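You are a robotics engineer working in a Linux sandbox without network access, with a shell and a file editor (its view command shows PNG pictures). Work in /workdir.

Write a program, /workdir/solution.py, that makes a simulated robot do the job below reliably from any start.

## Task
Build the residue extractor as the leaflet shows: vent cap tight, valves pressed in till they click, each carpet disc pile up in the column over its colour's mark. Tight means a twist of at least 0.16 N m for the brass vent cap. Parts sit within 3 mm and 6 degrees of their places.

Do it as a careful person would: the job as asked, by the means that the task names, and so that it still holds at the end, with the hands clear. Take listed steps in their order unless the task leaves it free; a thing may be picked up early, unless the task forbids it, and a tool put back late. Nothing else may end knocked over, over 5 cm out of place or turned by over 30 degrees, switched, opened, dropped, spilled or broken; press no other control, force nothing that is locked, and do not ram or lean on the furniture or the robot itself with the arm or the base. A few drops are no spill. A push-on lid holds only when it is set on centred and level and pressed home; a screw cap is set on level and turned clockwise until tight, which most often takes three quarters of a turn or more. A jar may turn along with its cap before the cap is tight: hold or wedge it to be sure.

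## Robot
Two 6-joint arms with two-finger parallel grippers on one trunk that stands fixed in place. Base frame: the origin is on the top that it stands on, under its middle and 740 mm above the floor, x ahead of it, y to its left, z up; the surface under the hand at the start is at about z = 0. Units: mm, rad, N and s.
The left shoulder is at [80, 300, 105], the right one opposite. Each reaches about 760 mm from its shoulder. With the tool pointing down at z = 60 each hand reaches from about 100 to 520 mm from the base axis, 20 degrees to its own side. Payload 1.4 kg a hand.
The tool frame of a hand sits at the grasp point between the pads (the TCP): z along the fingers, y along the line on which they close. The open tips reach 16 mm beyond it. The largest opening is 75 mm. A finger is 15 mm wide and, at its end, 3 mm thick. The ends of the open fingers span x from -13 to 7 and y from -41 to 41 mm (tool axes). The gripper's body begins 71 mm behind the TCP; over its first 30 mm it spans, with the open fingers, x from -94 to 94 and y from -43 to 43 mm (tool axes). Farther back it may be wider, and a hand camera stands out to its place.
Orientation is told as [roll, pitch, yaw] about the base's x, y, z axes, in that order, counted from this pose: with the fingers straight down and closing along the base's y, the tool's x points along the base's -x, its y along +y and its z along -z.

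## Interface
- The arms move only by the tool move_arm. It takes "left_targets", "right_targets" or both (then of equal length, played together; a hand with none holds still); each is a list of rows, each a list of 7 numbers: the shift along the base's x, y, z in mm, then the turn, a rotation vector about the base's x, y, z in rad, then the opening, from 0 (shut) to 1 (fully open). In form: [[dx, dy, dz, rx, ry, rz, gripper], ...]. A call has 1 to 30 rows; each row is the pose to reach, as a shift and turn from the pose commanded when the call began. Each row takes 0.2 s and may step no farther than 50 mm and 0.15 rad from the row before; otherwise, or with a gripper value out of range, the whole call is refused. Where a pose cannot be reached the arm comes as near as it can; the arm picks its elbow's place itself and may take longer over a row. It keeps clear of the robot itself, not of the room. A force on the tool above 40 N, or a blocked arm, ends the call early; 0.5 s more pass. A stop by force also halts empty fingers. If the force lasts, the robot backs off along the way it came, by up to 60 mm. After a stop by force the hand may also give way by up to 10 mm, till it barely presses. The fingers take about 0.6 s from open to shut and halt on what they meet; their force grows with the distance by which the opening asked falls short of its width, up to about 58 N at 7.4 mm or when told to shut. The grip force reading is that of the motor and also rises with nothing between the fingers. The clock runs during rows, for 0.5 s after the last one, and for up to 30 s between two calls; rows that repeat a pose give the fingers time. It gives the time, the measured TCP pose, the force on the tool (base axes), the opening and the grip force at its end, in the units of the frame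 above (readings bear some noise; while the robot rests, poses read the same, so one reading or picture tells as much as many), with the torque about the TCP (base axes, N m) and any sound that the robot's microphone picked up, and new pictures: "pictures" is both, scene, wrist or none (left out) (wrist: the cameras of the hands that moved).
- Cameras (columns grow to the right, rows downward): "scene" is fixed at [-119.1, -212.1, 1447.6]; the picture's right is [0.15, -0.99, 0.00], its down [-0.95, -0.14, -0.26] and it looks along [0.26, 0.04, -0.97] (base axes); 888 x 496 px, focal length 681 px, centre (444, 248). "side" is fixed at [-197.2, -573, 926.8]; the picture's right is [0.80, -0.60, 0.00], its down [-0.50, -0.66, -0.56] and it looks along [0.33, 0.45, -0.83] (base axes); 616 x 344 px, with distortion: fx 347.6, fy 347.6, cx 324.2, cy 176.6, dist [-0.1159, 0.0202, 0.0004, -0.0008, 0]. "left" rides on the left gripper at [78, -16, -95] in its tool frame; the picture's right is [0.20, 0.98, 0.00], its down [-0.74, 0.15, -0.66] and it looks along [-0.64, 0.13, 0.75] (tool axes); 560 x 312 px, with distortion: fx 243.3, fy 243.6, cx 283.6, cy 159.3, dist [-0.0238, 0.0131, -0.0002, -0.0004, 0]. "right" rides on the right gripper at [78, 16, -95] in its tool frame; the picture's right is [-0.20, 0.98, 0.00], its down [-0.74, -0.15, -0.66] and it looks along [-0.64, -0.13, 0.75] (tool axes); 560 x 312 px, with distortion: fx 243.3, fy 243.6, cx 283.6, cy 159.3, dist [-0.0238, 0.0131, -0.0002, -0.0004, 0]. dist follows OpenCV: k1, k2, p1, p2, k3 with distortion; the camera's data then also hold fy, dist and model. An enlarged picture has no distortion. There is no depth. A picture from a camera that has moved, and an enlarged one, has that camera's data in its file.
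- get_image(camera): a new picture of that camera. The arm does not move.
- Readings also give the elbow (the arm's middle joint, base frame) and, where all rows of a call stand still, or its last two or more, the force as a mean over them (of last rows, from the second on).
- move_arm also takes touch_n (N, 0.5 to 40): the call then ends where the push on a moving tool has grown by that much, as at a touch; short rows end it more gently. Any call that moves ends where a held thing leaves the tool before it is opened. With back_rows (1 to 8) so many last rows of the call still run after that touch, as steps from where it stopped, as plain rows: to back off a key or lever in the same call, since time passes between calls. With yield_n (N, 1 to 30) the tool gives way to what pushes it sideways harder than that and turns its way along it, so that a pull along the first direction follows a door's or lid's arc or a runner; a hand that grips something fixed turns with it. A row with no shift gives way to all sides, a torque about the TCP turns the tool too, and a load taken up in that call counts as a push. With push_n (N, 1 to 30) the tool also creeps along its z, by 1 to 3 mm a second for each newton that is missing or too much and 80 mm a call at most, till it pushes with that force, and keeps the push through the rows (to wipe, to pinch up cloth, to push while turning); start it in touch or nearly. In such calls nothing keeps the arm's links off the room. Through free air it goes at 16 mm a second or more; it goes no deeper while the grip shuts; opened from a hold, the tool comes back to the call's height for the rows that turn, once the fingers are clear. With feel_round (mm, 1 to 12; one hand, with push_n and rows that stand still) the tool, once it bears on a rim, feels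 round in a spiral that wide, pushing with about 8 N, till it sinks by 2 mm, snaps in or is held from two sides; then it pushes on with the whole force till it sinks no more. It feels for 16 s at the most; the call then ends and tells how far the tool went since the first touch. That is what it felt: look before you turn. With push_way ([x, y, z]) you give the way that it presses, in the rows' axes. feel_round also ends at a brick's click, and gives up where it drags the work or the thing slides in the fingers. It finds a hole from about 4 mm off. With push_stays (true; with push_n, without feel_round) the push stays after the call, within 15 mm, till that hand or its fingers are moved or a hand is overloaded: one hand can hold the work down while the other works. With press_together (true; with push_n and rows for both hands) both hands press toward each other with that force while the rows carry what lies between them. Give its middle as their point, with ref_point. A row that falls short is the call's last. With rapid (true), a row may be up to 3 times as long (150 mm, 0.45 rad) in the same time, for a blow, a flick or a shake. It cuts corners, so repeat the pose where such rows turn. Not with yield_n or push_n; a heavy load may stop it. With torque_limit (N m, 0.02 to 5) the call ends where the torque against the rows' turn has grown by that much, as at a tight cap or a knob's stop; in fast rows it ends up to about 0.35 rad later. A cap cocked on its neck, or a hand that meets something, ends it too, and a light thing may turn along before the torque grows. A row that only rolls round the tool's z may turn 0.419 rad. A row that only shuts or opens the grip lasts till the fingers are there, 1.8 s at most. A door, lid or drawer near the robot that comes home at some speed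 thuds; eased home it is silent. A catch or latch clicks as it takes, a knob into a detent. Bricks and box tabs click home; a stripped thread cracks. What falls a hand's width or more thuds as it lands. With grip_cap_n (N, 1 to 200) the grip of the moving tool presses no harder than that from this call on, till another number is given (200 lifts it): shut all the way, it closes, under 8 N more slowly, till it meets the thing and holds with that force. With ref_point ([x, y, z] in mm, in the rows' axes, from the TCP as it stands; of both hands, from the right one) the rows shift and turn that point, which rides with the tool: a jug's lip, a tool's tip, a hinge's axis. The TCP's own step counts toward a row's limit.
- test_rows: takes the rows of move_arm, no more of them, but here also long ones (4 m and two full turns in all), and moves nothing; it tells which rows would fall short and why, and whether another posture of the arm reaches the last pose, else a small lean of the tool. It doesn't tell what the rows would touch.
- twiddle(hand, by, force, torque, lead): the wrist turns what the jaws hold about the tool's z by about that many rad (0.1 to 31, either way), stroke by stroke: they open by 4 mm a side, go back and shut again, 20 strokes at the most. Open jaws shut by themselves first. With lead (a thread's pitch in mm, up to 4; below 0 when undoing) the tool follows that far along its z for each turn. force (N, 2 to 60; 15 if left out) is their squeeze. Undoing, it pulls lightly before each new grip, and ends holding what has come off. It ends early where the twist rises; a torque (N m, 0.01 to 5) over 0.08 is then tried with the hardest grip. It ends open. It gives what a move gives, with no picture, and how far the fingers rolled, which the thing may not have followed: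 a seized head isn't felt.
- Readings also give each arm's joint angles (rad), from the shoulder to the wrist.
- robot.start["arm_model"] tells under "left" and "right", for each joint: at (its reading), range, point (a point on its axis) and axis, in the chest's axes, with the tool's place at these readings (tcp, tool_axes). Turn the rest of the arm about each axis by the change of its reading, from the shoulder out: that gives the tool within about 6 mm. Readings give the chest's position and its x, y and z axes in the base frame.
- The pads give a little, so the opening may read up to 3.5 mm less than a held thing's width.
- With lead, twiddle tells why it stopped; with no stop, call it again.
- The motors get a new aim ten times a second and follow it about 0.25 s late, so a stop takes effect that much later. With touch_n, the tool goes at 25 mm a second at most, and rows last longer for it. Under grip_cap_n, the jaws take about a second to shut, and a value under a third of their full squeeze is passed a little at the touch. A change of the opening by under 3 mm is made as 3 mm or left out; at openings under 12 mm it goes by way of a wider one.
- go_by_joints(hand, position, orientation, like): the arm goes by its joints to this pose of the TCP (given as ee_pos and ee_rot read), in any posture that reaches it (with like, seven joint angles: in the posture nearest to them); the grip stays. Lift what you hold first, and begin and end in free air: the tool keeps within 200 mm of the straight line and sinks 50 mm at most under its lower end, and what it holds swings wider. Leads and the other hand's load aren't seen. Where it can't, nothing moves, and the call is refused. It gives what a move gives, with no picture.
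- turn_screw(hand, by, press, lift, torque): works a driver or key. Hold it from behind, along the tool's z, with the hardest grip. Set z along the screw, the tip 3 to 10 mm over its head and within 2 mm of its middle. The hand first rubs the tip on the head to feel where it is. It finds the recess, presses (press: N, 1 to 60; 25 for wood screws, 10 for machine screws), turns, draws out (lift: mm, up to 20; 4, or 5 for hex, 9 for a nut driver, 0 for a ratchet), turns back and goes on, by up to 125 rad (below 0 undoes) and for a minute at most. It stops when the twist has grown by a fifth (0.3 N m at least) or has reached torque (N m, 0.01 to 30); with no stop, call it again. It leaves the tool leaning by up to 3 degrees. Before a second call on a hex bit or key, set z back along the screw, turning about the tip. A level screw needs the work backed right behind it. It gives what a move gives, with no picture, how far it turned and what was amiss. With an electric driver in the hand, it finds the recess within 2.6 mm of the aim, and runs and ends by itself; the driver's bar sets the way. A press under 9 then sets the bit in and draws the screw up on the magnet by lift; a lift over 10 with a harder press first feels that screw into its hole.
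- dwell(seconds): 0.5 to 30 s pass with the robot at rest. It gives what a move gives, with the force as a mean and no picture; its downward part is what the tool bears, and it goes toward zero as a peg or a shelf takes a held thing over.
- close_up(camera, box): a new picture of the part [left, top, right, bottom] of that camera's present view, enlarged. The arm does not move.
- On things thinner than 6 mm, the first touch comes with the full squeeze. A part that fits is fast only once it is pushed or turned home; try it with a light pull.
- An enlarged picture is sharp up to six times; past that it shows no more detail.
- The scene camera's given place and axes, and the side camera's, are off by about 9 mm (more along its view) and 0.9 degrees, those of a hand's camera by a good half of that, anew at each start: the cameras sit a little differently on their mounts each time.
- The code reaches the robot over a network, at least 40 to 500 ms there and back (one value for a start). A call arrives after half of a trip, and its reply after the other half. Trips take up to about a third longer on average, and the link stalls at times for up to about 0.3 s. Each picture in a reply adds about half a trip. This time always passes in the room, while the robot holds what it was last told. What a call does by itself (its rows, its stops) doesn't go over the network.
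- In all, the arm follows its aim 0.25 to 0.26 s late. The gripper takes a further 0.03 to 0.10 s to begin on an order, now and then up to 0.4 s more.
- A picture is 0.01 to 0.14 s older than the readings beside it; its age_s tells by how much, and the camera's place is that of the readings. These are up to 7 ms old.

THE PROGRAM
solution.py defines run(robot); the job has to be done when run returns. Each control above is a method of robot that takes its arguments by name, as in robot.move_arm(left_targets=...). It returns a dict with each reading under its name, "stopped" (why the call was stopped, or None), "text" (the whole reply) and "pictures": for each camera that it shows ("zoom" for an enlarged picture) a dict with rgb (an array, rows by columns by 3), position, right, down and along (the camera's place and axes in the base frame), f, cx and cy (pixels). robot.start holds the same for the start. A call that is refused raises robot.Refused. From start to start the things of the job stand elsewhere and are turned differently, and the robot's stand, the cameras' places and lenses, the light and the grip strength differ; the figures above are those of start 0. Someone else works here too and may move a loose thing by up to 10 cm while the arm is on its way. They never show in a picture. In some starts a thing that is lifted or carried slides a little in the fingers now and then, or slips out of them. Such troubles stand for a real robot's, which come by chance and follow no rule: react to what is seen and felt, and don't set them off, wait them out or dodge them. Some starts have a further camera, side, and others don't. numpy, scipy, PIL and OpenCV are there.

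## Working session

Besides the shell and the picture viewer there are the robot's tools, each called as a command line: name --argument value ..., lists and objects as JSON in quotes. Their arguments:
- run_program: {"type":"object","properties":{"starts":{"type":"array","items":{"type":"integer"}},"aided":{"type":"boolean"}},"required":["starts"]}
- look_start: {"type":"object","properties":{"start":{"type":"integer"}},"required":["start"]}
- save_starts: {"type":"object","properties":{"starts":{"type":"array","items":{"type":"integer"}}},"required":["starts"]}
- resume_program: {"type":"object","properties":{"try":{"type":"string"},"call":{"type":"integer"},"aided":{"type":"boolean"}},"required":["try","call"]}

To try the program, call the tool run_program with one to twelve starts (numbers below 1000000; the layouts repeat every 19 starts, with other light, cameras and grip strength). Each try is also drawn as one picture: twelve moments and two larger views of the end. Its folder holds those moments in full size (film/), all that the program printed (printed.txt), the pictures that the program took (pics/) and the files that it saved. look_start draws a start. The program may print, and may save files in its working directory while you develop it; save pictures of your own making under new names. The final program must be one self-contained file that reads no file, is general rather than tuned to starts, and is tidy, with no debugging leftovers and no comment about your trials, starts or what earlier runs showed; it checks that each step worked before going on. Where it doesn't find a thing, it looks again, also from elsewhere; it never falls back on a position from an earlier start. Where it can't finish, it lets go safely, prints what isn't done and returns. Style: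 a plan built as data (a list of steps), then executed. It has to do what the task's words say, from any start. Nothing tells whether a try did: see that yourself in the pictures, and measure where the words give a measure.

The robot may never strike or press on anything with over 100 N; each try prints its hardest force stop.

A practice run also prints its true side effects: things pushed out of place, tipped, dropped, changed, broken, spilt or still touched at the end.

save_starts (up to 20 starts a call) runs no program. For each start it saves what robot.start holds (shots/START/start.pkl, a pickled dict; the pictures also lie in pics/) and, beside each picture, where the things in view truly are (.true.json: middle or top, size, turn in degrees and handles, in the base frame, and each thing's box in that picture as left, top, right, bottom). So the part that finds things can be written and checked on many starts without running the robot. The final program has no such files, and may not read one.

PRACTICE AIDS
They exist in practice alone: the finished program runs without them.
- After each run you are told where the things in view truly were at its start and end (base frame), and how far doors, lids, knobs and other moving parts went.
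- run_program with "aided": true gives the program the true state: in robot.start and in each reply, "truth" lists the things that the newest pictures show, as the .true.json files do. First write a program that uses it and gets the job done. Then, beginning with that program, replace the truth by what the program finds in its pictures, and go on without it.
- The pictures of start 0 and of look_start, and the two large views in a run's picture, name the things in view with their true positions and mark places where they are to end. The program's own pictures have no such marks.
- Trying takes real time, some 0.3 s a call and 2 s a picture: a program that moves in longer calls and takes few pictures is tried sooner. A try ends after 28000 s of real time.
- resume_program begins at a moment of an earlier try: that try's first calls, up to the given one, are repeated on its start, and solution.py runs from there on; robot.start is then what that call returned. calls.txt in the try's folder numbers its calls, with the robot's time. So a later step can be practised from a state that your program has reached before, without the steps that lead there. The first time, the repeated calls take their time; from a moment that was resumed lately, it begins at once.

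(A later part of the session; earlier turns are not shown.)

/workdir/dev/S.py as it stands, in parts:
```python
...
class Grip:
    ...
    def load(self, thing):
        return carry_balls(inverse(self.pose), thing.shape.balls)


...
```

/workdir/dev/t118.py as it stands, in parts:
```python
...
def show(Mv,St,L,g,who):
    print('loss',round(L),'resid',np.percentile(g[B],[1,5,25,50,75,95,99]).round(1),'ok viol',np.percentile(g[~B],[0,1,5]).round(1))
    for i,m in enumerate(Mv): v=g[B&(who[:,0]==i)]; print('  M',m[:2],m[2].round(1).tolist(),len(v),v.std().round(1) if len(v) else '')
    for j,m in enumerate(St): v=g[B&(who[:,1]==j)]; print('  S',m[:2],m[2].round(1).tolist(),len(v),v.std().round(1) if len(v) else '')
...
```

```bash
cd /workdir/src; cat p9_cell.py p11_carry.py
```

```text
# -------------------------------------------------------------- the work cell

LEAST_MERIT = {"vial": 0.33, "base": 0.36, "plate": 0.36, "strip": 0.45, "lid": 0.35}
DOUBT = np.array([4.0, 4.0, 4.0, 0.04, 0.04, 0.04])
ON_TABLE = [3, 3, 0.25, 0.015, 0.015, 0.08]
IN_FINGERS = [1.2, 0.4, 1.2, 0.015, 0.05, 0.015]


class Thing(Node):
    """A part or a fixture on the table, and the directions from which it has been seen."""

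    def __init__(self, estimator, kind, pose, sigmas):
        self.kind, self.sights, self.misses, self.visits, self.pile = kind, [], 0, 0, None
        super().__init__(estimator, pose, sigmas, None, self.shape.middle)

    @property
    def shape(self):
        return SHAPES[self.kind]

    @property
    def solids(self):
        return self.shape.solids.moved(self.pose)

    @property
    def points(self):
        return carry(self.pose, self.shape.balls[:, :3])

    @property
    def small(self):
        return self.kind in RESTING_TILTS

    @property
    def held(self):
        return isinstance(self.parent, Wrist)

    @property
    def confirmed(self):
        """Whether it was put where it is, or has been seen from two sides, once from near by."""
        return bool(self.parent) or any(angle_between(a, b) > 0.3 and min(norm(a), norm(b)) < 560
                                        for a, b in itertools.combinations(self.sights, 2))

    @property
    def suspect(self):
        """Whether it may be an illusion, since two looks from near by have not borne it out."""
        return self.visits >= 2 and not self.confirmed


class Cell:
    """The robot, its cameras and what is known of the things around it."""

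    def __init__(self, robot):
        self.robot, self.filter, self.room, self.sounds = robot, Filter(), Room(), ""
        self.things = [Thing(self.filter, "foot", frame(arm_root(side) * [1, 1, 0]), [0.6] * 3 + [0.003] * 3)
                       for side in SIDES.values()]
        self.hands = [Hand(self, name) for name in SIDES]
        self.lenses = {hand.name: hand.lens for hand in self.hands}
        self.fixed = [name for name in ("scene", "side") if name in robot.start["pictures"]]
        for name in self.fixed:
            picture = robot.start["pictures"][name]
            self.lenses[name] = View(picture, Node(self.filter, camera_pose(picture), [7, 7, 10] + [0.012] * 3))
        for lens in self.lenses.values():
            lens.camera.white = table_white(lens, self.blockers(lens))
        for hand in self.hands:
            balls = np.vstack([arm_balls(hand.side, hand.joints, hand.opening), np.r_[arm_root(hand.side), 200]])
            self.room.widen(balls, balls[:, 3])
            hand.take_aim()

    def other(self, hand):
        return self.hands[1 - self.hands.index(hand)]

    def all_of(self, *kinds):
        return [thing for thing in self.things if thing.kind in kinds]

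    def call(self, name, **arguments):
        try:
            reply = getattr(self.robot, name)(**arguments)
        except self.robot.Refused as refusal:
            raise Trouble(f"{name} was refused: {refusal}") from None
        self.sounds += "".join(line for line in reply["text"].splitlines() if line.startswith("heard"))
        for hand in self.hands:
            if hand.name + "_ee_pos" in reply:
                hand.read(reply)
        return reply

    def heard_click(self):
        return bool(re.search("snap|click", self.sounds))

    def picture(self, name, box=None):
        if box is None:
            return View(self.call("get_image", camera=name)["pictures"][name], self.lenses[name].camera)
        reply = self.call("close_up", camera=name, box=[float(edge) for edge in box])
        return View(reply["pictures"]["zoom"], self.lenses[name].camera)

    def zoom(self, name, points, margin=0.0):
        """A picture enlarged to hold the points and a margin (mm) around them."""
        lens = self.lenses[name]
        pixels = np.clip(lens.project(points)[0], 0, lens.size)
        pad = margin * lens.scale(np.mean(points, 0))
        share = np.clip(((np.ptp(pixels, axis=0) + 2 * pad) / lens.size).max(), 0.18, 1)
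        half = lens.size * share / 2
        middle = np.clip((pixels.min(0) + pixels.max(0)) / 2, half, lens.size - half)
        box = np.clip(np.r_[middle - half, middle + half], 0, np.tile(lens.size, 2))
        return self.picture(name, box if share < 0.85 else None)

    def blockers(self, view, but=(), slack=0.0):
        """The solids that may stand between a camera and some things."""
        groups = [STAND.pick(STAND.heights(view.eye[None]).max(0)[:, 0] > 100).grown(slack / 2)]
        groups += [thing.solids.grown(0.3) for thing in self.things if thing not in but]
        for hand in self.hands:
            if hand.camera is view.camera:
                groups += [hand.fingers_at(hand.pose), ball_solids(link_balls(joint_frames(hand.side, hand.joints))[:9])]
            else:
                groups.append(hand.solids_at(hand.joints).grown(slack))
        return Solids.join(groups)

    def share_in_sight(self, view, thing):
        """How much of a thing's outline a view has in sight."""
        whole = Trace(view, thing.shape, thing.pose, NOTHING, 2.0, 100, cropped=False)
        seen = view.inside(whole.pixels) & ~self.blockers(view, [thing]).hide(whole.points, view.eye)
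        return seen.sum() / max(len(whole), 20)

    def fit(self, view, thing, doubt=0.0, shift=0.0):
        prior = self.filter.relation(thing, view.camera, thing.centre)[1] + np.diag(np.square(doubt * DOUBT))
        return fit_shape(view, thing.shape, thing.pose @ frame((shift, 0, 0)), prior, self.blockers(view, [thing]))

    def miscounted(self, view, thing, merit):
        """Moves a loose lid or rack on by one of its like stations if it fits clearly better there."""
        if thing.kind not in ("lid", "rack") or isinstance(thing.parent, Thing) or merit > 0.62:
            return False
        best, shift = max((self.fit(view, thing, 1.0, shift).merit, shift) for shift in (-PITCH, PITCH))
        if best < max(merit + 0.1, 0.5):
            return False
        thing.put(thing.pose @ frame((shift, 0, 0)), IN_FINGERS if thing.held else ON_TABLE, thing.parent)
        return True

    def convinces(self, view, thing, fit, least):
        if fit.merit < max(least, LEAST_MERIT.get(thing.kind, 0.4)) or fit.surprise > 45:
            return False
        if thing.kind == "disc":
            return fit.count >= 15 and all(colour_checks(view, thing.shape, fit.pose, self.blockers(view, [thing])))
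        return fit.count >= 25

    def overrules(self, view, thing, wide, near):
        """Whether a wider search has found a thing clearly better, and elsewhere in the picture."""
        if wide.merit < max(near.merit + (0.15 if near.merit > 0.5 else 0.07), 0.44):
            return False
        blockers = self.blockers(view, [thing])
        if thing.kind in COLOURFUL and not all(colour_checks(view, thing.shape, wide.pose, blockers)):
            return False
        return ((thing.small or wide.weakest > 0.35 and wide.count >= 60)
                and Trace(view, thing.shape, wide.pose, blockers).offset(near.pose @ inverse(wide.pose)) > 0.7)

    def observe(self, view, thing, least=0.0):
        """Fits a thing in a view. A convincing fit goes into the filter, and its merit is returned.
        If a wider search overrules it, the filter was too sure of itself."""
        near, wide = self.fit(view, thing), self.fit(view, thing, 1.0)
        if self.miscounted(view, thing, wide.merit):
            near = wide = self.fit(view, thing, 1.0)
        fit = wide if self.overrules(view, thing, wide, near) else near
        if not self.convinces(view, thing, fit, least if wide.merit < least else 0.0):
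            return 0.0
        if fit is wide:
            self.filter.loosen(thing.slot, np.minimum(thing.sigmas, DOUBT))
            if view.camera.parent:
                view.camera.parent.loosen()
        self.filter.absorb(thing, view.camera, thing.shape, fit)
        thing.sights = thing.sights[-12:] + [view.eye - thing.centre]
        return fit.merit

    def take_bearings(self, view):
        """Corrects a camera by the large things in its view: all at once, then the clearest first."""
        shares = {thing: self.share_in_sight(view, thing) for thing in self.things
                  if not thing.small and not thing.held}
        order = sorted((thing for thing in shares if shares[thing] > 0.3),
                       key=lambda thing: (thing.kind in ("foot", "strip", "leaflet"), -shares[thing]))
        if len(order) > 1:
            group, anchor = Group(order), order[0]
            prior = self.filter.relation(anchor, view.camera, carry(anchor.pose, group.middle))[1]
            if np.trace(prior[:3, :3]) > 16:
                fit = fit_shape(view, group, anchor.pose, 1.5 * prior, self.blockers(view, order), 5)
                if fit.merit > 0.25 and fit.count > 50:
                    self.filter.absorb(anchor, view.camera, group, fit, 3.0)
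        return [thing for thing in order if self.observe(view, thing)]

    def find_fingers(self, hand, view):
        """Corrects the mount of a hand's camera by where it sees the fingers."""
        shape = finger_shape(round(hand.opening, 1))
        prior = self.filter.relation(hand.wrist, hand.camera, carry(hand.pose, shape.middle))[1]
        fit = fit_shape(view, shape, hand.pose, prior, NOTHING)
        if fit.support > 0.6:
            self.filter.absorb(hand.wrist, hand.camera, shape, fit)

    def travel(self, hand, goal, opening=None, ceiling=0.0):
        """Takes the arm through free air to the given joint angles."""
        width = hand.opening if hand.load else max(hand.opening, opening or 0)
        way = Space(self, hand, ceiling=ceiling).route(hand.joints, goal, width, hand.load_balls)
        if way is None:
            raise Trouble(f"no free path for the {hand.name} arm")
        hand.expect(goal)
        hand.take_aim()
        if opening is not None:
            hand.grip = opening
        path = [hand.joints]
        for joints in way:
            path += list(spaced(path[-1], joints, 0.11))
            path.insert(-1, joints + 0.25 * (path[-2] - joints))
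        hand.glide(path[1:] or [goal])

    def parking(self, hand, swivel=PARKED):
        """The folded posture that is turned outward as far as asked, or as the walls allow."""
        for angle in np.arange(swivel, -0.6, -0.1):
            joints = np.r_[hand.side * angle, FOLDED[1:]]
            if self.room.clearance(arm_balls(hand.side, joints, FULL_OPENING)) > 25:
                break
        return joints

    def park(self, hand, swivel=PARKED):
        """Folds an arm away; if it cannot be, the other one goes out of its way first."""
        goal, other = self.parking(hand, swivel), self.other(hand)
        if np.abs(hand.joints - goal).max() > 0.11:
            try:
                self.travel(hand, goal, ceiling=PARTS_HEIGHT)
            except Trouble:
                self.travel(other, self.parking(other), ceiling=PARTS_HEIGHT)
                self.travel(hand, goal, ceiling=PARTS_HEIGHT)

    def face(self, hand, targets, preference=from_above, postures=()):
        """Takes a hand to where its camera sees most of some points, and tells whether it could."""
        space, point = Space(self, hand, ceiling=PARTS_HEIGHT, postures=postures), targets.mean(0)
        other = self.other(hand)
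        screens = Solids.join([STAND, other.solids_at([*postures, other.joints][0])] + [
            thing.solids for thing in self.things if not thing.small or norm(thing.centre[:2] - point[:2]) > 25])
        joints, eyes, costs = vantages(hand, point)
        costs = costs + preference(joints, (eyes - point) / norm(eyes - point, axis=1, keepdims=True))
        found = []
        for index in np.argsort(costs)[:400]:
            if costs[index] == math.inf or len(found) > 2 and costs[index] > sorted(found)[2][0]:
                break
            hidden = screens.hide(targets + unit(eyes[index] - point) * 3, eyes[index]).mean()
            if hidden < 0.7 and space.clearance(joints[index], FULL_OPENING) > 20:
                found.append((costs[index] + 3 * hidden, index))
        for _, index in sorted(found)[:3]:
            if Space(self, hand, ceiling=PARTS_HEIGHT).route(hand.joints, joints[index], FULL_OPENING):
                with hand.trying(tool_pose(hand.side, joints[index])):
                    self.travel(hand, joints[index], FULL_OPENING, PARTS_HEIGHT)
                return True
        return False
# ------------------------------------------------------ planning grips and carries

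@dataclass(frozen=True)
class Hold:
    """A place on an upright axis of a part where the pads can bear, and how the tool may lean there.

    With a corner (mm), the pads bear that far off their middle, toward their lower edge.
    """
    width: float
    span: tuple
    heights: tuple
    leans: range
    depths: tuple = (12.5, 9.0)
    spins: tuple = (0,)
    aside: float = 0.0
    cost: float = 0.0
    corner: float = 0.0


HOLDS = {
    "cap": [Hold(27.4, (0, 15), (10,), range(-144, 150, 8)), Hold(27.4, (0, 15), (5,), range(112, 250, 8))],
    "vial": [Hold(22, (0, 56), (50, 45), range(-136, 140, 8)),
             Hold(22, (0, 56), (30, 12), range(-136, 140, 16), (9.0,), cost=1.0)],
    "valve": [Hold(19, (11, 34), (27, 23), range(-136, 140, 8)),
              Hold(19, (11, 34), (31, 15), range(-136, 140, 16), (9.0,), cost=1.5)],
    "column": [Hold(28.8, (54.6, CUP_RIM), (60.5,), range(-136, 140, 8)),
               Hold(19, (19, 47), (38, 26), range(-136, 140, 16), (9.0,), cost=1.5)],
    "disc": [Hold(19.5, (0, 13), (10, 7), range(-144, 150, 8), (13.5, 11.5)),
             Hold(19.5, (0, 13), (11.5,), range(-52, 54, 8), (14.5,), cost=3.0, corner=5.0),
             Hold(20.9, (0, 13), (4.5, 2.5), range(112, 250, 8), (13.5, 11.5))],
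    "rack": [Hold(5.6, (30, 61.7), (53,), range(-32, 48, 8), (9.0,), spins=(90,)),
             Hold(26.8, (30, 61.7), (53,), range(-32, 48, 8), (9.0,), cost=0.6)],
    "lid": [Hold(27.6, (LID_PLATE, LID_RIDGE), (22.5, 24.5), range(-32, 48, 8), (12.5, 10.5)),
            Hold(15.6, (LID_RIDGE, PORT_TOP), (36.5,), range(-56, 60, 8), (12.5,), (45, 90, 135, 225, 270, 315), 20, 2.0)],
}
STEADY_TILTS = {"valve": (90,), "column": (82,), "vial": (0, 90), "disc": (0, 90), "cap": (0, 90)}
TRIP_COST, MOST_TRIPS, LIFT = 1.5, 3, 30.0


@dataclass
class Grip:
    """The tool's pose in the frame of the part that it holds, and the point between the pads."""
    pose: np.ndarray
    width: float
    point: tuple = (0, 0, 0)
    cost: float = 0.0

    @property
    def lean(self):
        return angle_between(self.pose[:3, 2], -UP)

    @property
    def lever(self):
        """How far the wrist is from the part's axis."""
        return norm(carry(self.pose, np.negative(LINKS[5]) - LINKS[3])[:2])

    @property
    def tips(self):
        """How far the shut fingers, where they lie close to the part's axis, stay above its foot."""
        balls = carry_balls(self.pose, finger_balls(round(self.width)))
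        return lowest_point(balls[np.argsort(norm(balls[:, :2], axis=1))[:24]])

    def load(self, thing):
        return carry_balls(inverse(self.pose), thing.shape.balls)


def pad_contact(tool, hold):
    """The length of the held axis that lies on the pads, allowing for a miss."""
    x, _, z = carry(inverse(tool), np.outer(np.arange(*hold.span, 0.5), UP) + [hold.aside, 0, 0]).T
    return min(0.5 * np.sum((z + dz < FINGER_TIP) & (z + dz > -8) & (x + dx < FINGER_FRONT)
                            & (x + dx > np.maximum(finger_back(z + dz), -13)))
               for dx, dz in ((1.2, 0), (-1.2, 0), (0, 1.2)))


@lru_cache(maxsize=None)
def grips_of(kind):
    grips, solids = [], SHAPES[kind].solids
    for hold in HOLDS[kind]:
        for height, spin, lean, depth in itertools.product(hold.heights, hold.spins, hold.leans, hold.depths):
            point = (hold.aside, 0, height)
            pad = (max(-3, (FINGER_FRONT + finger_back(depth)) / 2) + hold.corner * np.sign(lean), 0, depth)
            tool = (frame(point) @ turn(2, math.radians(spin)) @ turn(1, -math.radians(lean))
                    @ frame(axes=FINGERS_DOWN) @ inverse(frame(pad)))
            body = np.vstack([finger_balls(round(hold.width + 8)), palm_balls(1), palm_balls(-1)])
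            contact = pad_contact(tool, hold)
            if contact >= (1 if hold.corner else 3.5) and solids.clearance(carry_balls(tool, body)) > 1:
                grips.append(Grip(tool, hold.width, point, hold.cost + 0.08 * max(0, 12 - contact)))
    return grips


def equivalents(kind, pose):
    """The poses in which a part fills the same place; of a lying one, some have their y level."""
    if kind not in RESTING_TILTS:
        return pose @ np.array([turn(2, 0), turn(2, np.pi)])
    if abs(pose[2, 2]) < 0.97:
        pose = pose @ turn(2, math.atan2(pose[2, 1], pose[2, 0]))
    spins = range(0, 360, 15) if abs(pose[2, 2]) > 0.5 else (0, 15, 165, 180, 195, 345)
    return pose @ np.array([turn(2, math.radians(spin)) for spin in spins])


def turned_like(kind, pose, model):
    """Among the poses that fill the same place as a part's, the one turned most like a model."""
    if kind in RESTING_TILTS:
        return frame(pose[:3, 3], swing(model[:3, 2], pose[:3, 2]) @ model[:3, :3])
    return pose if pose[:3, 0] @ model[:3, 0] > 0 else pose @ turn(2, np.pi)


@dataclass
class Stance:
    """The tool at a part, the height from which it comes down, and the fingers' opening."""
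    cost: float = math.inf
    tool: np.ndarray = None
    part: np.ndarray = None
    rise: float = 0.0
    opening: float = 0.0

    @property
    def above(self):
        return shifted(self.tool, UP * self.rise)

    def raised(self, space, load=None):
        return replace(self, rise=space.headroom(self.tool, self.opening, load, self.rise))


class Berth:
    """The ways in which one arm can hold a part at a place, and come straight up off it.

    The place is a list of poses, any of which will do at its price. The cost
    of a grip is a lower bound until its stance has been worked out.
    """

    def __init__(self, space, grips, poses, prices=0.0, rise=LIFT, gaps=(8.0, 4.0), push=0.0):
        self.space, self.grips, self.poses, self.rise, self.gaps, self.push = space, grips, poses, rise, gaps, push
        self.tools = poses @ np.array([grip.pose for grip in grips])[:, None]
        joints, above = (solve_joints(space.side, shifted(self.tools, UP * height)) for height in (0, rise))
        self.rough = np.maximum(posture_cost(space.hand, joints), posture_cost(space.hand, above))
        self.rough += prices + space.hand.wariness(self.tools)
        tips = finger_balls(round(grips[-1].width + 2 * gaps[-1]))[:20] + [0, 0, 0, 0.8]
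        balls = np.vstack([tips, palm_balls(space.side) + [0, 0, 0, 2]])
        lowest = (self.tools[..., 2, :3] @ balls[:, :3].T - balls[:, 3]).min(-1) + self.tools[..., 2, 3]
        self.rough[(lowest < 0) | (np.abs(above - joints).max(-1) > 1.0)] = math.inf
        self.costs, self.stances = self.rough.min(1), {}

    def stance(self, index):
        if index not in self.stances:
            best = Stance()
            for pose in np.argsort(self.rough[index])[:40]:
                for rank, gap in enumerate(self.gaps):
                    cost = self.rough[index, pose] + 0.5 * rank
                    if cost < best.cost - 0.15:
                        stance = Stance(cost, self.tools[index, pose], self.poses[pose], self.rise,
                                        self.grips[index].width + 2 * gap)
                        stance.cost += 2.5 * self.is_cramped(stance) + 2.0 * self.is_screened(stance)
                        stance.cost += 3.0 * crowding(self.space, stance)
                        best = stance if stance.cost < best.cost else best
            self.stances[index], self.costs[index] = best, best.cost
        return self.stances[index]

    def is_screened(self, stance):
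        """Whether something stands between the hovering hand's camera and the part."""
        eye = carry(stance.above, self.space.hand.camera.local[:3, 3])
        return self.space.solids.hide(carry(stance.tool, [(0, 0, 6.0)]), eye)[0]

    def is_cramped(self, stance):
        """Whether the aim for the downward push would lie beyond a stop or in the robot's body."""
        if not self.push:
            return False
        joints = solve_joints(self.space.side, stance.tool)
        aim = joints + self.space.hand.bias(joints, -UP * self.push, carry(inverse(stance.tool), stance.part[:3, 3]))
        return joint_room(aim) < 0 or self.space.gaps(aim, stance.opening)[2] < 10

    def ban(self, index):
        self.stances[index], self.costs[index] = Stance(), math.inf


def crowding(space, stance, least=0.8):
    """From 0 with ample room around the way down to 1 with none; infinite if it is blocked."""
    path = solve_joints(space.side, np.array([shifted(stance.tool, UP * height)
                                              for height in (0, *spaced([0], [stance.rise], 12)[:, 0])]))
    if joint_room(path).min() < 0:
        return math.inf
    room = 9.0
    for joints in path:
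        room = space.clearance(joints, stance.opening, limit=room, floor=False)
        if room < least:
            return math.inf
    near_body = min(space.gaps(joints, stance.opening)[2] for joints in path[[0, -1]]) < 24
    return (1 - room / 9) ** 2 + (space.hand.objection(path[::-1], stance.opening) if near_body else 0.0)


def free_spots(cell, kind, count=10, away=()):
    """Places on the bare table, among the known things, at which a part can be set down."""
    solids = Solids.join([STAND] + [thing.solids for thing in cell.things if not thing.held])
    spots = SPOTS[norm(SPOTS - [280, 0, 0], axis=1) < 560]
    room = np.min([solids.heights(spots + UP * z).max(0).min(0) for z in (4, 40)], axis=0) - SHAPES[kind].radius
    known = ConvexHull([thing.centre[:2] for thing in cell.things]).equations
    outside = np.maximum(0, (spots[:, :2] @ known[:, :2].T + known[:, 2]).max(1))
    costs = np.abs(spots - [280, 0, 0]) @ [1 / 300, 1 / 250, 0] - np.minimum(room, 50) / 25 + outside / 40
    costs[(room < 10) | (outside > 90)] = math.inf
    for point in away:
        costs[norm(spots[:, :2] - point[:2], axis=1) < 90 + SHAPES[kind].radius] = math.inf
    found = []
    while len(found) < count and costs.min() < math.inf:
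        found.append(spots[np.argmin(costs)])
        costs[norm(spots - found[-1], axis=1) < 70] = math.inf
    return found


def shelves(cell, kind, away=()):
    """Where a part can be left on the table: how it rests, and poses and prices for letting go."""
    found = []
    for spot, tilt in itertools.product(free_spots(cell, kind, away=away), STEADY_TILTS.get(kind, (0,))):
        leans, risk = (0, -5, 5, -10, 10) if tilt else (0,), 0.6 if tilt and kind in ("disc", "cap", "vial") else 0.0
        for yaw in np.arange(8 if tilt else 1 if kind in RESTING_TILTS else 4) * np.pi / 4:
            poses = [equivalents(kind, shifted(resting(kind, tilt + lean, yaw), spot)) for lean in leans]
            found.append((poses[0], np.vstack(poses), np.repeat(np.abs(leans) / 12 + risk, len(poses[0]))))
    return found


@dataclass
class Trip:
    """One hand's trip with a part, which ends at its goal or, short of that, on the table."""
    hand: Hand
    thing: Thing
    grip: Grip
    take: Stance
    put: Stance
    final: bool


class Relay:
    """Finds how the hands get one of some like parts to a goal, if need be by way of the table.

    The goal makes berths of a space and the grips; without one, any free place will do.
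    """

    def __init__(self, cell, things, goal=None, away=()):
        self.cell, self.things, self.goal, self.away = cell, things, goal, away
        self.kind, self.grips = things[0].kind, grips_of(things[0].kind)
        self.spaces = [self.space(hand, things if len(things) == 1 else ()) for hand in cell.hands]
        self.takes = [[Berth(self.space(hand, [thing]), self.grips, equivalents(self.kind, thing.pose))
                       for thing in things] for hand in cell.hands]
        self.puts = [[goal(space, self.grips)] if goal else [] for space in self.spaces]

    def space(self, hand, without):
        return Space(self.cell, hand, without, postures=[self.cell.parking(self.cell.other(hand))])

    def first_trip(self):
        cost, trip = self.search() if self.goal else (math.inf, None)
        if cost > TRIP_COST + 3.5:
            for rests, poses, prices in shelves(self.cell, self.kind, self.away):
                for space, takes, puts in zip(self.spaces, self.takes, self.puts):
                    takes.append(Berth(space, self.grips, rests))
                    puts.append(Berth(space, self.grips, poses, prices, gaps=(6.0, 3.0)))
            cost, trip = self.search()
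        return trip

    def cheapest(self):
        """The cheapest legs by the costs known so far, each as hand, grip and two berths."""
        takes, puts = (np.array([[berth.costs for berth in row] for row in rows]) for rows in (self.takes, self.puts))
        sources, goals = len(self.things), 1 if self.goal else puts.shape[1]
        reached = np.r_[np.zeros(sources), np.full(takes.shape[1] - sources, math.inf)]
        trail = []
        for _ in range(MOST_TRIPS if self.goal else 1):
            held = reached[:, None] + takes
            total = held.min(1, keepdims=True) + puts + [grip.cost + TRIP_COST for grip in self.grips]
            reached = np.r_[np.full(sources, math.inf), total.min((0, 2))[goals:]]
            trail.append((held, total))
        del trail[1 + int(np.argmin([total[:, :goals].min() for _, total in trail])):]
        place = int(np.argmin(trail[-1][1].min((0, 2))[:goals]))
        cost, legs = trail[-1][1][:, place].min(), []
        for held, total in reversed(trail) if cost < math.inf else ():
            hand, grip = np.unravel_index(np.argmin(total[:, place]), total[:, place].shape)
            origin = int(np.argmin(held[hand, :, grip]))
            legs.insert(0, (hand, grip, self.takes[hand][origin], self.puts[hand][place]))
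            place = origin - sources + goals
        return cost, legs

    def search(self):
        """The cost of the best relay that holds up to a closer check, and its first trip."""
        best, detours = (math.inf, None), 0
        for _ in range(1500):
            bound, legs = self.cheapest() if self.puts[0] else (math.inf, [])
            cost = sum(TRIP_COST + self.grips[grip].cost + take.stance(grip).cost + put.stance(grip).cost
                       for _, grip, take, put in legs) if legs else math.inf
            best = min(best, (cost, legs), key=lambda item: item[0])
            if best[0] > bound + 0.3:
                continue
            if not best[1] or detours > 10:
                break
            side, index, take, put = best[1][0]
            trip = self.trip(side, index, take, put, bool(self.goal) and len(best[1]) == 1)
            blocked = self.blocked_berth(trip, take, put)
            if not blocked:
                return best[0], trip
            blocked.ban(index)
            best, detours = (math.inf, None), detours + 1
        return math.inf, None

    def trip(self, side, index, take, put, final):
        thing, grip = self.things[self.takes[side].index(take)], self.grips[index]
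        stances = [berth.stance(index).raised(take.space, grip.load(thing)) for berth in (take, put)]
        return Trip(self.cell.hands[side], thing, grip, *stances, final)

    def blocked_berth(self, trip, take, put):
        """The berth, if any, to which there is no path through the air."""
        hand, load = trip.hand, trip.grip.load(trip.thing)
        start, end = (solve_joints(hand.side, stance.above) for stance in (trip.take, trip.put))
        if self.space(hand, ()).route(hand.joints, start, max(hand.opening, trip.take.opening)) is None:
            return take
        return put if take.space.route(start, end, trip.grip.width, load) is None else None
```

```bash
cd /workdir/dev; cat t115.py t118.py; cat x20.py
```

```text
from d1 import *
import re,collections
def loadall():
    out=[]
    for f in sorted(glob.glob('/workdir/runs/031_*/probe.pkl')):
        for r in pickle.load(open(f,'rb')):
            w=re.search(r'\(row (\d+): ([^;]*); short by ([\d.]+) mm and ([\d.]+)',r['text'])
            r['k']=int(w[1])-1-r['lead'] if w else len(r['Q']); r['why']=w[2] if w else ('ok' if 'every' in r['text'] else r['text'][:40]); r['short']=float(w[3]) if w else 0
            out.append(r)
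    return out
if __name__=='__main__':
    D=loadall(); print(collections.Counter((r['why'],'lead' if r['k']<=0 else '') for r in D))
    for case in range(4):
      for side in (-1,1):
        R=[r for r in D if r['case']==case and r['side']==side]; k=('vial','disc','valve','valve')[case]; G=grips_of(k)
        m=[(-r['ss'][r['k']-1],r) for r in R if r['k']>0]
        print('case',case,side,len(R),'reached',sum(x>=0 for x,_ in m),'with 6',sum(x>=6 for x,_ in m))
        for x,r in sorted(m,key=lambda x:(-x[0],-joint_room(x[1]['Q'][min(16,len(x[1]['Q'])-1)])))[:5]:
            g=G[r['idx'][0]]; print('   ',x,r['why'][-12:],round(math.degrees(g.lean)),g.point[2],r['t'][:3,2].round(1),r['Q'][min(16,len(r['Q'])-1)])
from t115 import *
from scipy.optimize import least_squares
import sys,copy
ALL=[r for r in loadall() if r['side']==-1 and r['k']>0 and ("body" in r['why'] or r['why']=='ok')]
Qs=np.array([(r['Q'][r['k']-1]+r['Q'][r['k']])/2 if r['why']!='ok' else r['Q'][-1] for r in ALL]); OP=np.array([r['op'] for r in ALL]); B=np.array([r['why']!='ok' for r in ALL])
W=np.array([1 if r['why']=='ok' else 3/(r['ss'][r['k']-1]-r['ss'][r['k']]) for r in ALL]); N=len(Qs)
FR=np.array([joint_frames(-1,q)+[np.eye(4)] for q in Qs]); INV=np.linalg.inv(FR)
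REL={(a,b):INV[:,b]@FR[:,a] for a in (2,3,4,6) for b in (0,1,7)}
# moving: [frame, finger?, x,y,z,r]; static: [frame, kind, 7 params] kind 0 capsule, 1 rounded box (centre, half sizes, radius)
def sdf(kind,p,X):
    if kind==0:
        a,b=p[:3],p[3:6]; u=b-a; t=np.clip((X-a)@u/(u@u+1e-9),0,1)[:,None]; v=X-a-t*u; d=norm(v,axis=1); n=v/(d[:,None]+1e-9)
        return d-p[6],n,np.c_[-n*(1-t),-n*t,-np.ones(len(X))]
    w=X-p[:3]; e=np.abs(w)-np.abs(p[3:6]); v=np.maximum(e,0); d=norm(v,axis=1); ins=d<1e-9
    n=np.where(ins[:,None],e==e.max(1,keepdims=True),v/(d[:,None]+1e-9)); d=np.where(ins,e.max(1),d)
    return d-p[6],n*np.sign(w),np.c_[-n*np.sign(w),-n*np.sign(p[3:6]),-np.ones(len(X))]
def evaluate(Mv,St,grad=True):
    best=np.full(N,1e9); J=np.zeros((N,4*len(Mv)+7*len(St))); who=np.zeros((N,2),int)
    for i,(fa,fin,p) in enumerate(Mv):
        for s in ((1,-1) if fin else (1,)):
            P=(p[:3]+np.outer(OP/2*(fin==1),[0,1,0]))*[1,s,1]; X={}
            for j,(fb,kind,q) in enumerate(St):
                if fa<3 and fb<7: continue
                R=REL[fa,fb]
                if fb not in X: X[fb]=np.einsum('nij,nj->ni',R[:,:3,:3],P)+R[:,:3,3]
                d,n,g=sdf(kind,q,X[fb]); d=d-p[3]; m=d<best; best[m]=d[m]; who[m]=i,j
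                if grad:
                    J[m]=0; J[m,4*i:4*i+3]=np.einsum('nij,ni->nj',R[m,:3,:3],n[m])*[1,s,1]; J[m,4*i+3]=-1; o=4*len(Mv)+7*j; J[m,o:o+7]=g[m]
    return best,J,who
def pack(Mv,St): return np.concatenate([m[2] for m in Mv]+[s[2] for s in St])
def unpack(Mv,St,x): return [(a,b,x[4*i:4*i+4].copy()) for i,(a,b,_) in enumerate(Mv)],[(a,b,x[4*len(Mv)+7*j:][:7].copy()) for j,(a,b,_) in enumerate(St)]
def loss(g,fs): r=np.where(B,g,np.minimum(g,0))*W; return r,np.sum(np.log1p((r/fs)**2))*fs**2
def fit(Mv,St,n=20,fs=3.):
    x=pack(Mv,St); lam=3.; g,J,who=evaluate(Mv,St); r,L=loss(g,fs)
    for it in range(n):
        w=W*(B|(g<0))/np.sqrt(1+(r/fs)**2); A=J*w[:,None]; dx=-np.linalg.solve(A.T@A+lam*np.eye(len(x)),A.T@(r*w/W))
        g2,J2,w2=evaluate(*unpack(Mv,St,x+dx)); r2,L2=loss(g2,fs)
        if L2<L: x,g,J,r,L,who=x+dx,g2,J2,r2,L2,w2; lam=max(lam/3,.02)
        else: lam*=5
    return (*unpack(Mv,St,x),L,g,who)
def show(Mv,St,L,g,who):
    print('loss',round(L),'resid',np.percentile(g[B],[1,5,25,50,75,95,99]).round(1),'ok viol',np.percentile(g[~B],[0,1,5]).round(1))
    for i,m in enumerate(Mv): v=g[B&(who[:,0]==i)]; print('  M',m[:2],m[2].round(1).tolist(),len(v),v.std().round(1) if len(v) else '')
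    for j,m in enumerate(St): v=g[B&(who[:,1]==j)]; print('  S',m[:2],m[2].round(1).tolist(),len(v),v.std().round(1) if len(v) else '')
A=lambda *a:np.array(a,float)
if __name__=='__main__':
    rng=np.random.default_rng(int(sys.argv[1]))
    Mv=[(6,1,A(0,5,5,14)),(6,1,A(-10,8,-25,20)),(6,2,A(-12,38,-56,36)),(6,2,A(-72,40,-62,30)),(6,0,A(30,8,-100,26)),(6,0,A(85,17,-110,25)),(6,0,A(-44,0,-130,40)),(3,0,A(-65,0,65,30)),(2,0,A(-60,0,240,34))]
    St=[(7,0,A(60,-372,40,60,-228,40,30)),(7,0,A(0,0,20,0,0,40,45)),(7,0,A(5,0,60,-150,0,470,22)),(1,0,A(-4,0,30,-30,0,257,36)),(0,0,A(20,-10,0,20,10,0,32))]
    if int(sys.argv[1])%2: St[0]=(7,1,A(60,-300,33,30,95,30,5))
    cur=fit(Mv,St,30,6); cur=fit(*cur[:2],20); show(*cur); t0=time.time()
    while time.time()-t0<float(sys.argv[2]):
        Mv,St=list(cur[0]),list(cur[1]); u=rng.random(); dl=0
        if u<.45:
            i=rng.integers(len(Mv)); a,b,p=Mv[i]; Mv.append((a,rng.choice([b,0,1,2]) if a==6 else b,p+np.r_[rng.normal(0,16,3),-8*rng.random()]))
        elif u<.6:
            j=rng.integers(len(St)); a,b,p=St[j]; St.append((a,b,p+np.r_[rng.normal(0,14,6),-8*rng.random()]))
        elif u<.7:
            j=rng.integers(len(St)); a,b,p=St[j]
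            St[j]=(a,1,np.r_[(p[:3]+p[3:6])/2,np.abs(p[:3]-p[3:6])/2+p[6]*.6,p[6]*.25]) if b==0 else (a,0,np.r_[p[:3]-p[3:6]*(p[3:6]==p[3:6].max())*.7,p[:3]+p[3:6]*(p[3:6]==p[3:6].max())*.7,p[6]+np.abs(p[3:6]).min()])
        elif u<.82: i=rng.integers(len(Mv)); a,b,p=Mv[i]; Mv[i]=(a,rng.choice([0,1,2]) if a==6 else b,p+np.r_[rng.normal(0,8,3),0]); 
        elif u<.94: Mv.pop(rng.integers(len(Mv)))
        else: St.pop(rng.integers(len(St)))
        new=fit(Mv,St,14)
        if new[2]+90*(len(Mv)+1.5*len(St))<cur[2]+90*(len(cur[0])+1.5*len(cur[1])): cur=new
    cur=fit(*cur[:2],40,2); show(*cur); pickle.dump(cur,open(f'/tmp/fit{sys.argv[1]}.pkl','wb'))
from d1 import *
import d1,re
def cases():
    out=[]
    for run,cp,k in (('030_start270',639,'vial'),('030_start282',1039,'disc'),('030_start280',1161,'valve'),('030_start283',932,'valve')):
        c=pickle.load(open(f'{rundir(run)}/cp/{cp:04d}.pkl','rb')).cell
        t=min((t for t in c.all_of(k) if not t.parent),key=lambda t:t.centre[0]); out.append((k,t.pose))
    return out
def away(p):
    B=np.array([(60,y*s,0) for s in(1,-1) for y in range(228,373,8)]+[(0,0,0)],float); v=(p-B)*[1,1,0]; return unit(v[norm(v,axis=1).argmin()])
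class Fake: pass
def candidates(side,kind,pose,rng):
    G=grips_of(kind); P=equivalents(kind,pose); T=P@np.array([g.pose for g in G])[:,None]; J=solve_joints(side,T)
    for g,p in rng.permutation(np.argwhere(joint_room(J)>0.04)):
        t=T[g,p]; B=np.vstack([finger_balls(round(G[g].width+8)),palm_balls(side)])
        if lowest_point(carry_balls(t,B))>0.5: yield t,G[g].width+8,(int(g),int(p))
def probe(h,sp,t,op):
    d=away(t[:3,3])
    for u in (d,unit(d+UP*.7),unit(d*[.3,.3,0]+[1,0,0]),UP):
        ss=np.r_[72,60,50,42,np.arange(36,-16,-3)]; Q=solve_joints(h.side,np.array([shifted(t,u*s) for s in ss]))
        ok=joint_room(Q)>0.005; n=int(np.argmin(np.r_[ok,False]))
        if n>=17 and sp.gaps(Q[0],op)[2]>10: break
    else: return None
    Q=Q[:n]; ss=ss[:n]
    q0=Q[0]; aloft=np.r_[np.clip(q0[0],-.9,.9),0,1.3,1.0,0,q0[5]]
    lead=[*np.linspace(h.aim,aloft,4)[1:],*np.linspace(aloft,q0,7)[1:-1]]
    o=tool_pose(h.side,h.aim); rows=[h.row(o,tool_pose(h.side,q),op) for q in lead+list(Q)]
    try: text=h.cell.call('test_rows',**{h.name+'_targets':rows})['text']
    except Trouble as e: text=str(e)
    return dict(side=h.side,op=op,Q=Q,ss=ss,lead=len(lead),text=text,other=h.cell.other(h).joints)
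def go(robot):
    tap=Tap(robot); n=start_number()%19; rng=np.random.default_rng(n); c=Cell(tap); c.room.widen([(300,0,0)],900); out=[]
    for h in c.hands: c.park(h,1.2)
    h=c.hands[1 if n!=4 else 0]; c.travel(h,np.array([0,0,1.3,1.0,0,0.])); h.take_aim(); sp=Space(c,h); t0=time.time(); C=cases()
    def gen():
        if n<4:
            for x in candidates(h.side,*C[n],rng): yield (n,*x)
        if n==4:
            for i in (0,2,3,1):
                for x in itertools.islice(candidates(h.side,*C[i],rng),220): yield (i,*x)
        while True:
            p=np.array([rng.uniform(0,190),rng.uniform(-480,60),0.]); k=rng.choice(['vial','disc','valve','column'])
            if norm(p-[0,0,0])<70 or abs(p[0]-60)<50 and abs(p[1]+300)<115: continue
            for x in itertools.islice(candidates(h.side,k,shifted(resting(k,90 if k=='valve' else 0,rng.uniform(0,6.3)),p),rng),4):
                yield (-1,x[0],rng.choice([x[1],x[1],0.,70.]),x[2])
    for case,t,op,idx in gen():
        if time.time()-t0>480 or len(out)>1500: break
        g=sp.gaps(solve_joints(h.side,t),op)[2]
        if g<-32 or (case<0 and g>24): continue
        r=probe(h,sp,t,op)
        if r: out.append(dict(r,case=case,idx=idx,t=t))
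    pickle.dump(out,open('probe.pkl','wb')); print(len(out),'probes')
```

```bash
cd /workdir/dev; python - <<'E'
from t118 import *
for n in (10,11):
    cur=pickle.load(open(f'/tmp/fit{n}.pkl','rb')); show(*cur)
E
```

```text
loss 5184 resid [-7.  -3.4 -1.1  0.1  1.4  4.1  6.8] ok viol [-14.4  -5.1  -1.4]
  M (6, 2) [-3.0, 52.6, -64.1, 20.3] 787 2.2
  M (6, np.int64(2)) [-52.2, 31.2, -61.7, 40.4] 400 4.3
  M (6, 0) [87.9, 28.1, -111.8, 14.5] 346 2.1
  M (6, np.int64(0)) [-103.4, 30.5, -129.3, 1.0] 8 1.8
  M (3, 0) [-86.6, 6.3, 100.0, 17.4] 14 2.2
  M (2, 0) [-63.2, -4.9, 246.6, 34.0] 0 
  M (6, np.int64(0)) [-38.0, 18.4, -53.3, 47.8] 83 2.9
  M (6, np.int64(1)) [-21.8, 6.9, -16.4, 14.5] 14 1.4
  M (6, np.int64(2)) [0.3, 37.3, -0.2, 15.6] 140 1.6
  M (3, 0) [-44.3, 0.5, 100.3, 27.3] 3 0.0
  M (3, 0) [-88.7, -14.1, 84.7, 16.3] 1 0.0
  M (6, np.int64(1)) [-85.0, 19.8, -66.1, 17.0] 42 4.5
  M (6, np.int64(0)) [-81.6, 51.2, -62.7, 22.0] 232 3.2
  M (6, np.int64(0)) [91.6, 13.7, -109.5, 16.2] 415 2.5
  M (6, np.int64(0)) [1.5, 56.6, -52.3, 13.3] 128 1.8
  M (6, np.int64(2)) [-0.8, 45.8, -35.2, 17.7] 411 1.6
  M (6, np.int64(2)) [6.1, 0.3, -15.4, 0.7] 0 
  M (6, np.int64(2)) [0.9, 36.0, 10.2, 14.7] 253 1.7
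  M (3, 0) [-84.2, 60.8, 88.3, -6.1] 14 3.9
  M (6, np.int64(0)) [-29.0, 44.0, -66.6, 27.0] 71 1.6
  M (3, 0) [-109.9, 55.8, 102.6, -5.1] 18 1.8
  M (6, np.int64(2)) [73.0, 6.8, -108.0, 2.7] 58 1.7
  S (7, 0) [29.0, 25.6, 41.9, 12.6, -38.4, 38.0, 8.0] 61 1.9
  S (7, 0) [11.3, 0.0, 80.7, -199.3, -1.5, 446.8, 14.6] 254 3.2
  S (1, 0) [5.4, -5.0, 31.0, -41.2, 4.7, 255.6, 33.3] 480 1.8
  S (0, 0) [3.0, 4.3, -41.8, 27.4, 2.1, -1.4, 32.3] 1336 2.2
  S (7, 0) [57.9, -371.3, 44.2, 64.6, -226.7, 43.4, 31.4] 592 3.3
  S (7, 0) [44.4, 1.1, 43.5, 33.7, -31.0, 43.4, 1.6] 141 2.4
  S (7, 0) [65.8, -371.8, 45.4, 56.9, -220.7, 40.9, 27.9] 439 3.1
  S (0, 0) [1.2, -18.9, 0.7, 3.0, 16.1, -2.8, 35.6] 73 1.6
  S (7, 1) [34.2, 14.2, 14.8, -32.8, 87.2, 3.4, -15.3] 62 1.5
loss 5759 resid [-5.9 -3.5 -1.2  0.1  1.5  4.   5.6] ok viol [-6.1 -3.7 -1.8]
  M (6, np.int64(2)) [-1.2, 32.9, 4.6, 24.6] 321 2.3
  M (6, 2) [-5.7, 47.7, -59.1, 30.8] 1140 2.4
  M (6, 2) [-82.2, 52.6, -61.0, 25.2] 339 3.2
  M (6, 0) [83.4, 17.5, -112.4, 29.3] 764 2.3
  M (6, 0) [-79.1, 7.1, -114.6, 31.9] 11 3.3
  M (3, 0) [-95.3, 58.6, 62.8, 5.5] 28 3.4
  M (2, 0) [-60.0, 0.0, 240.0, 34.0] 0 
  M (3, 0) [-69.9, 4.2, 77.8, 36.7] 14 1.7
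  M (6, np.int64(2)) [72.4, 4.1, -110.9, 11.2] 32 1.6
  M (6, np.int64(2)) [-28.8, 39.1, -30.6, 27.6] 122 2.0
  M (6, np.int64(1)) [2.8, 16.5, -34.8, 17.1] 75 1.9
  M (6, np.int64(2)) [-106.9, 14.9, -65.6, 3.8] 25 1.8
  M (6, np.int64(2)) [-45.6, 47.3, -65.5, 30.2] 238 2.2
  M (6, np.int64(1)) [-59.5, 43.4, -42.4, -1.8] 14 1.3
  M (6, np.int64(1)) [25.8, 61.0, -14.1, -9.2] 129 2.3
  M (6, np.int64(1)) [9.1, 61.2, 29.3, -10.8] 69 1.0
  M (6, np.int64(2)) [-52.0, 50.4, -42.2, 20.4] 85 1.9
  M (6, np.int64(2)) [-13.5, -2.8, -84.0, 20.0] 0 
  M (6, np.int64(0)) [-97.2, 66.1, -69.5, 9.4] 32 2.0
  S (7, 1) [60.0, -297.3, 42.3, 9.6, 89.8, 4.5, 7.9] 301 2.1
  S (7, 0) [18.5, -26.0, 36.4, 25.2, 17.4, 35.9, 10.8] 127 2.5
  S (7, 0) [15.9, 6.4, 85.6, -198.8, -62.5, 441.6, 3.2] 104 2.3
  S (1, 0) [5.9, -5.6, 32.7, -45.3, 12.9, 254.2, 28.1] 468 2.0
  S (0, 0) [30.5, 3.6, 3.2, 31.6, 1.1, -7.3, 22.6] 1286 2.2
  S (7, 0) [54.6, -384.9, 46.7, 69.7, -214.8, 41.4, 13.3] 159 2.7
  S (7, 0) [13.0, -12.3, 80.0, -161.3, 57.6, 474.5, 3.1] 164 2.7
  S (7, 1) [65.7, 32.7, 24.0, 7.8, 57.4, 15.7, -30.7] 32 2.5
  S (7, 1) [32.9, -8.1, 33.2, 40.5, 31.8, 42.2, -38.0] 89 2.2
  S (0, 0) [12.9, -25.0, 2.7, 11.1, 23.8, 0.7, 19.2] 79 1.8
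  S (7, 1) [61.0, -298.3, 46.8, 20.7, 80.1, 6.4, 5.4] 629 2.8
```

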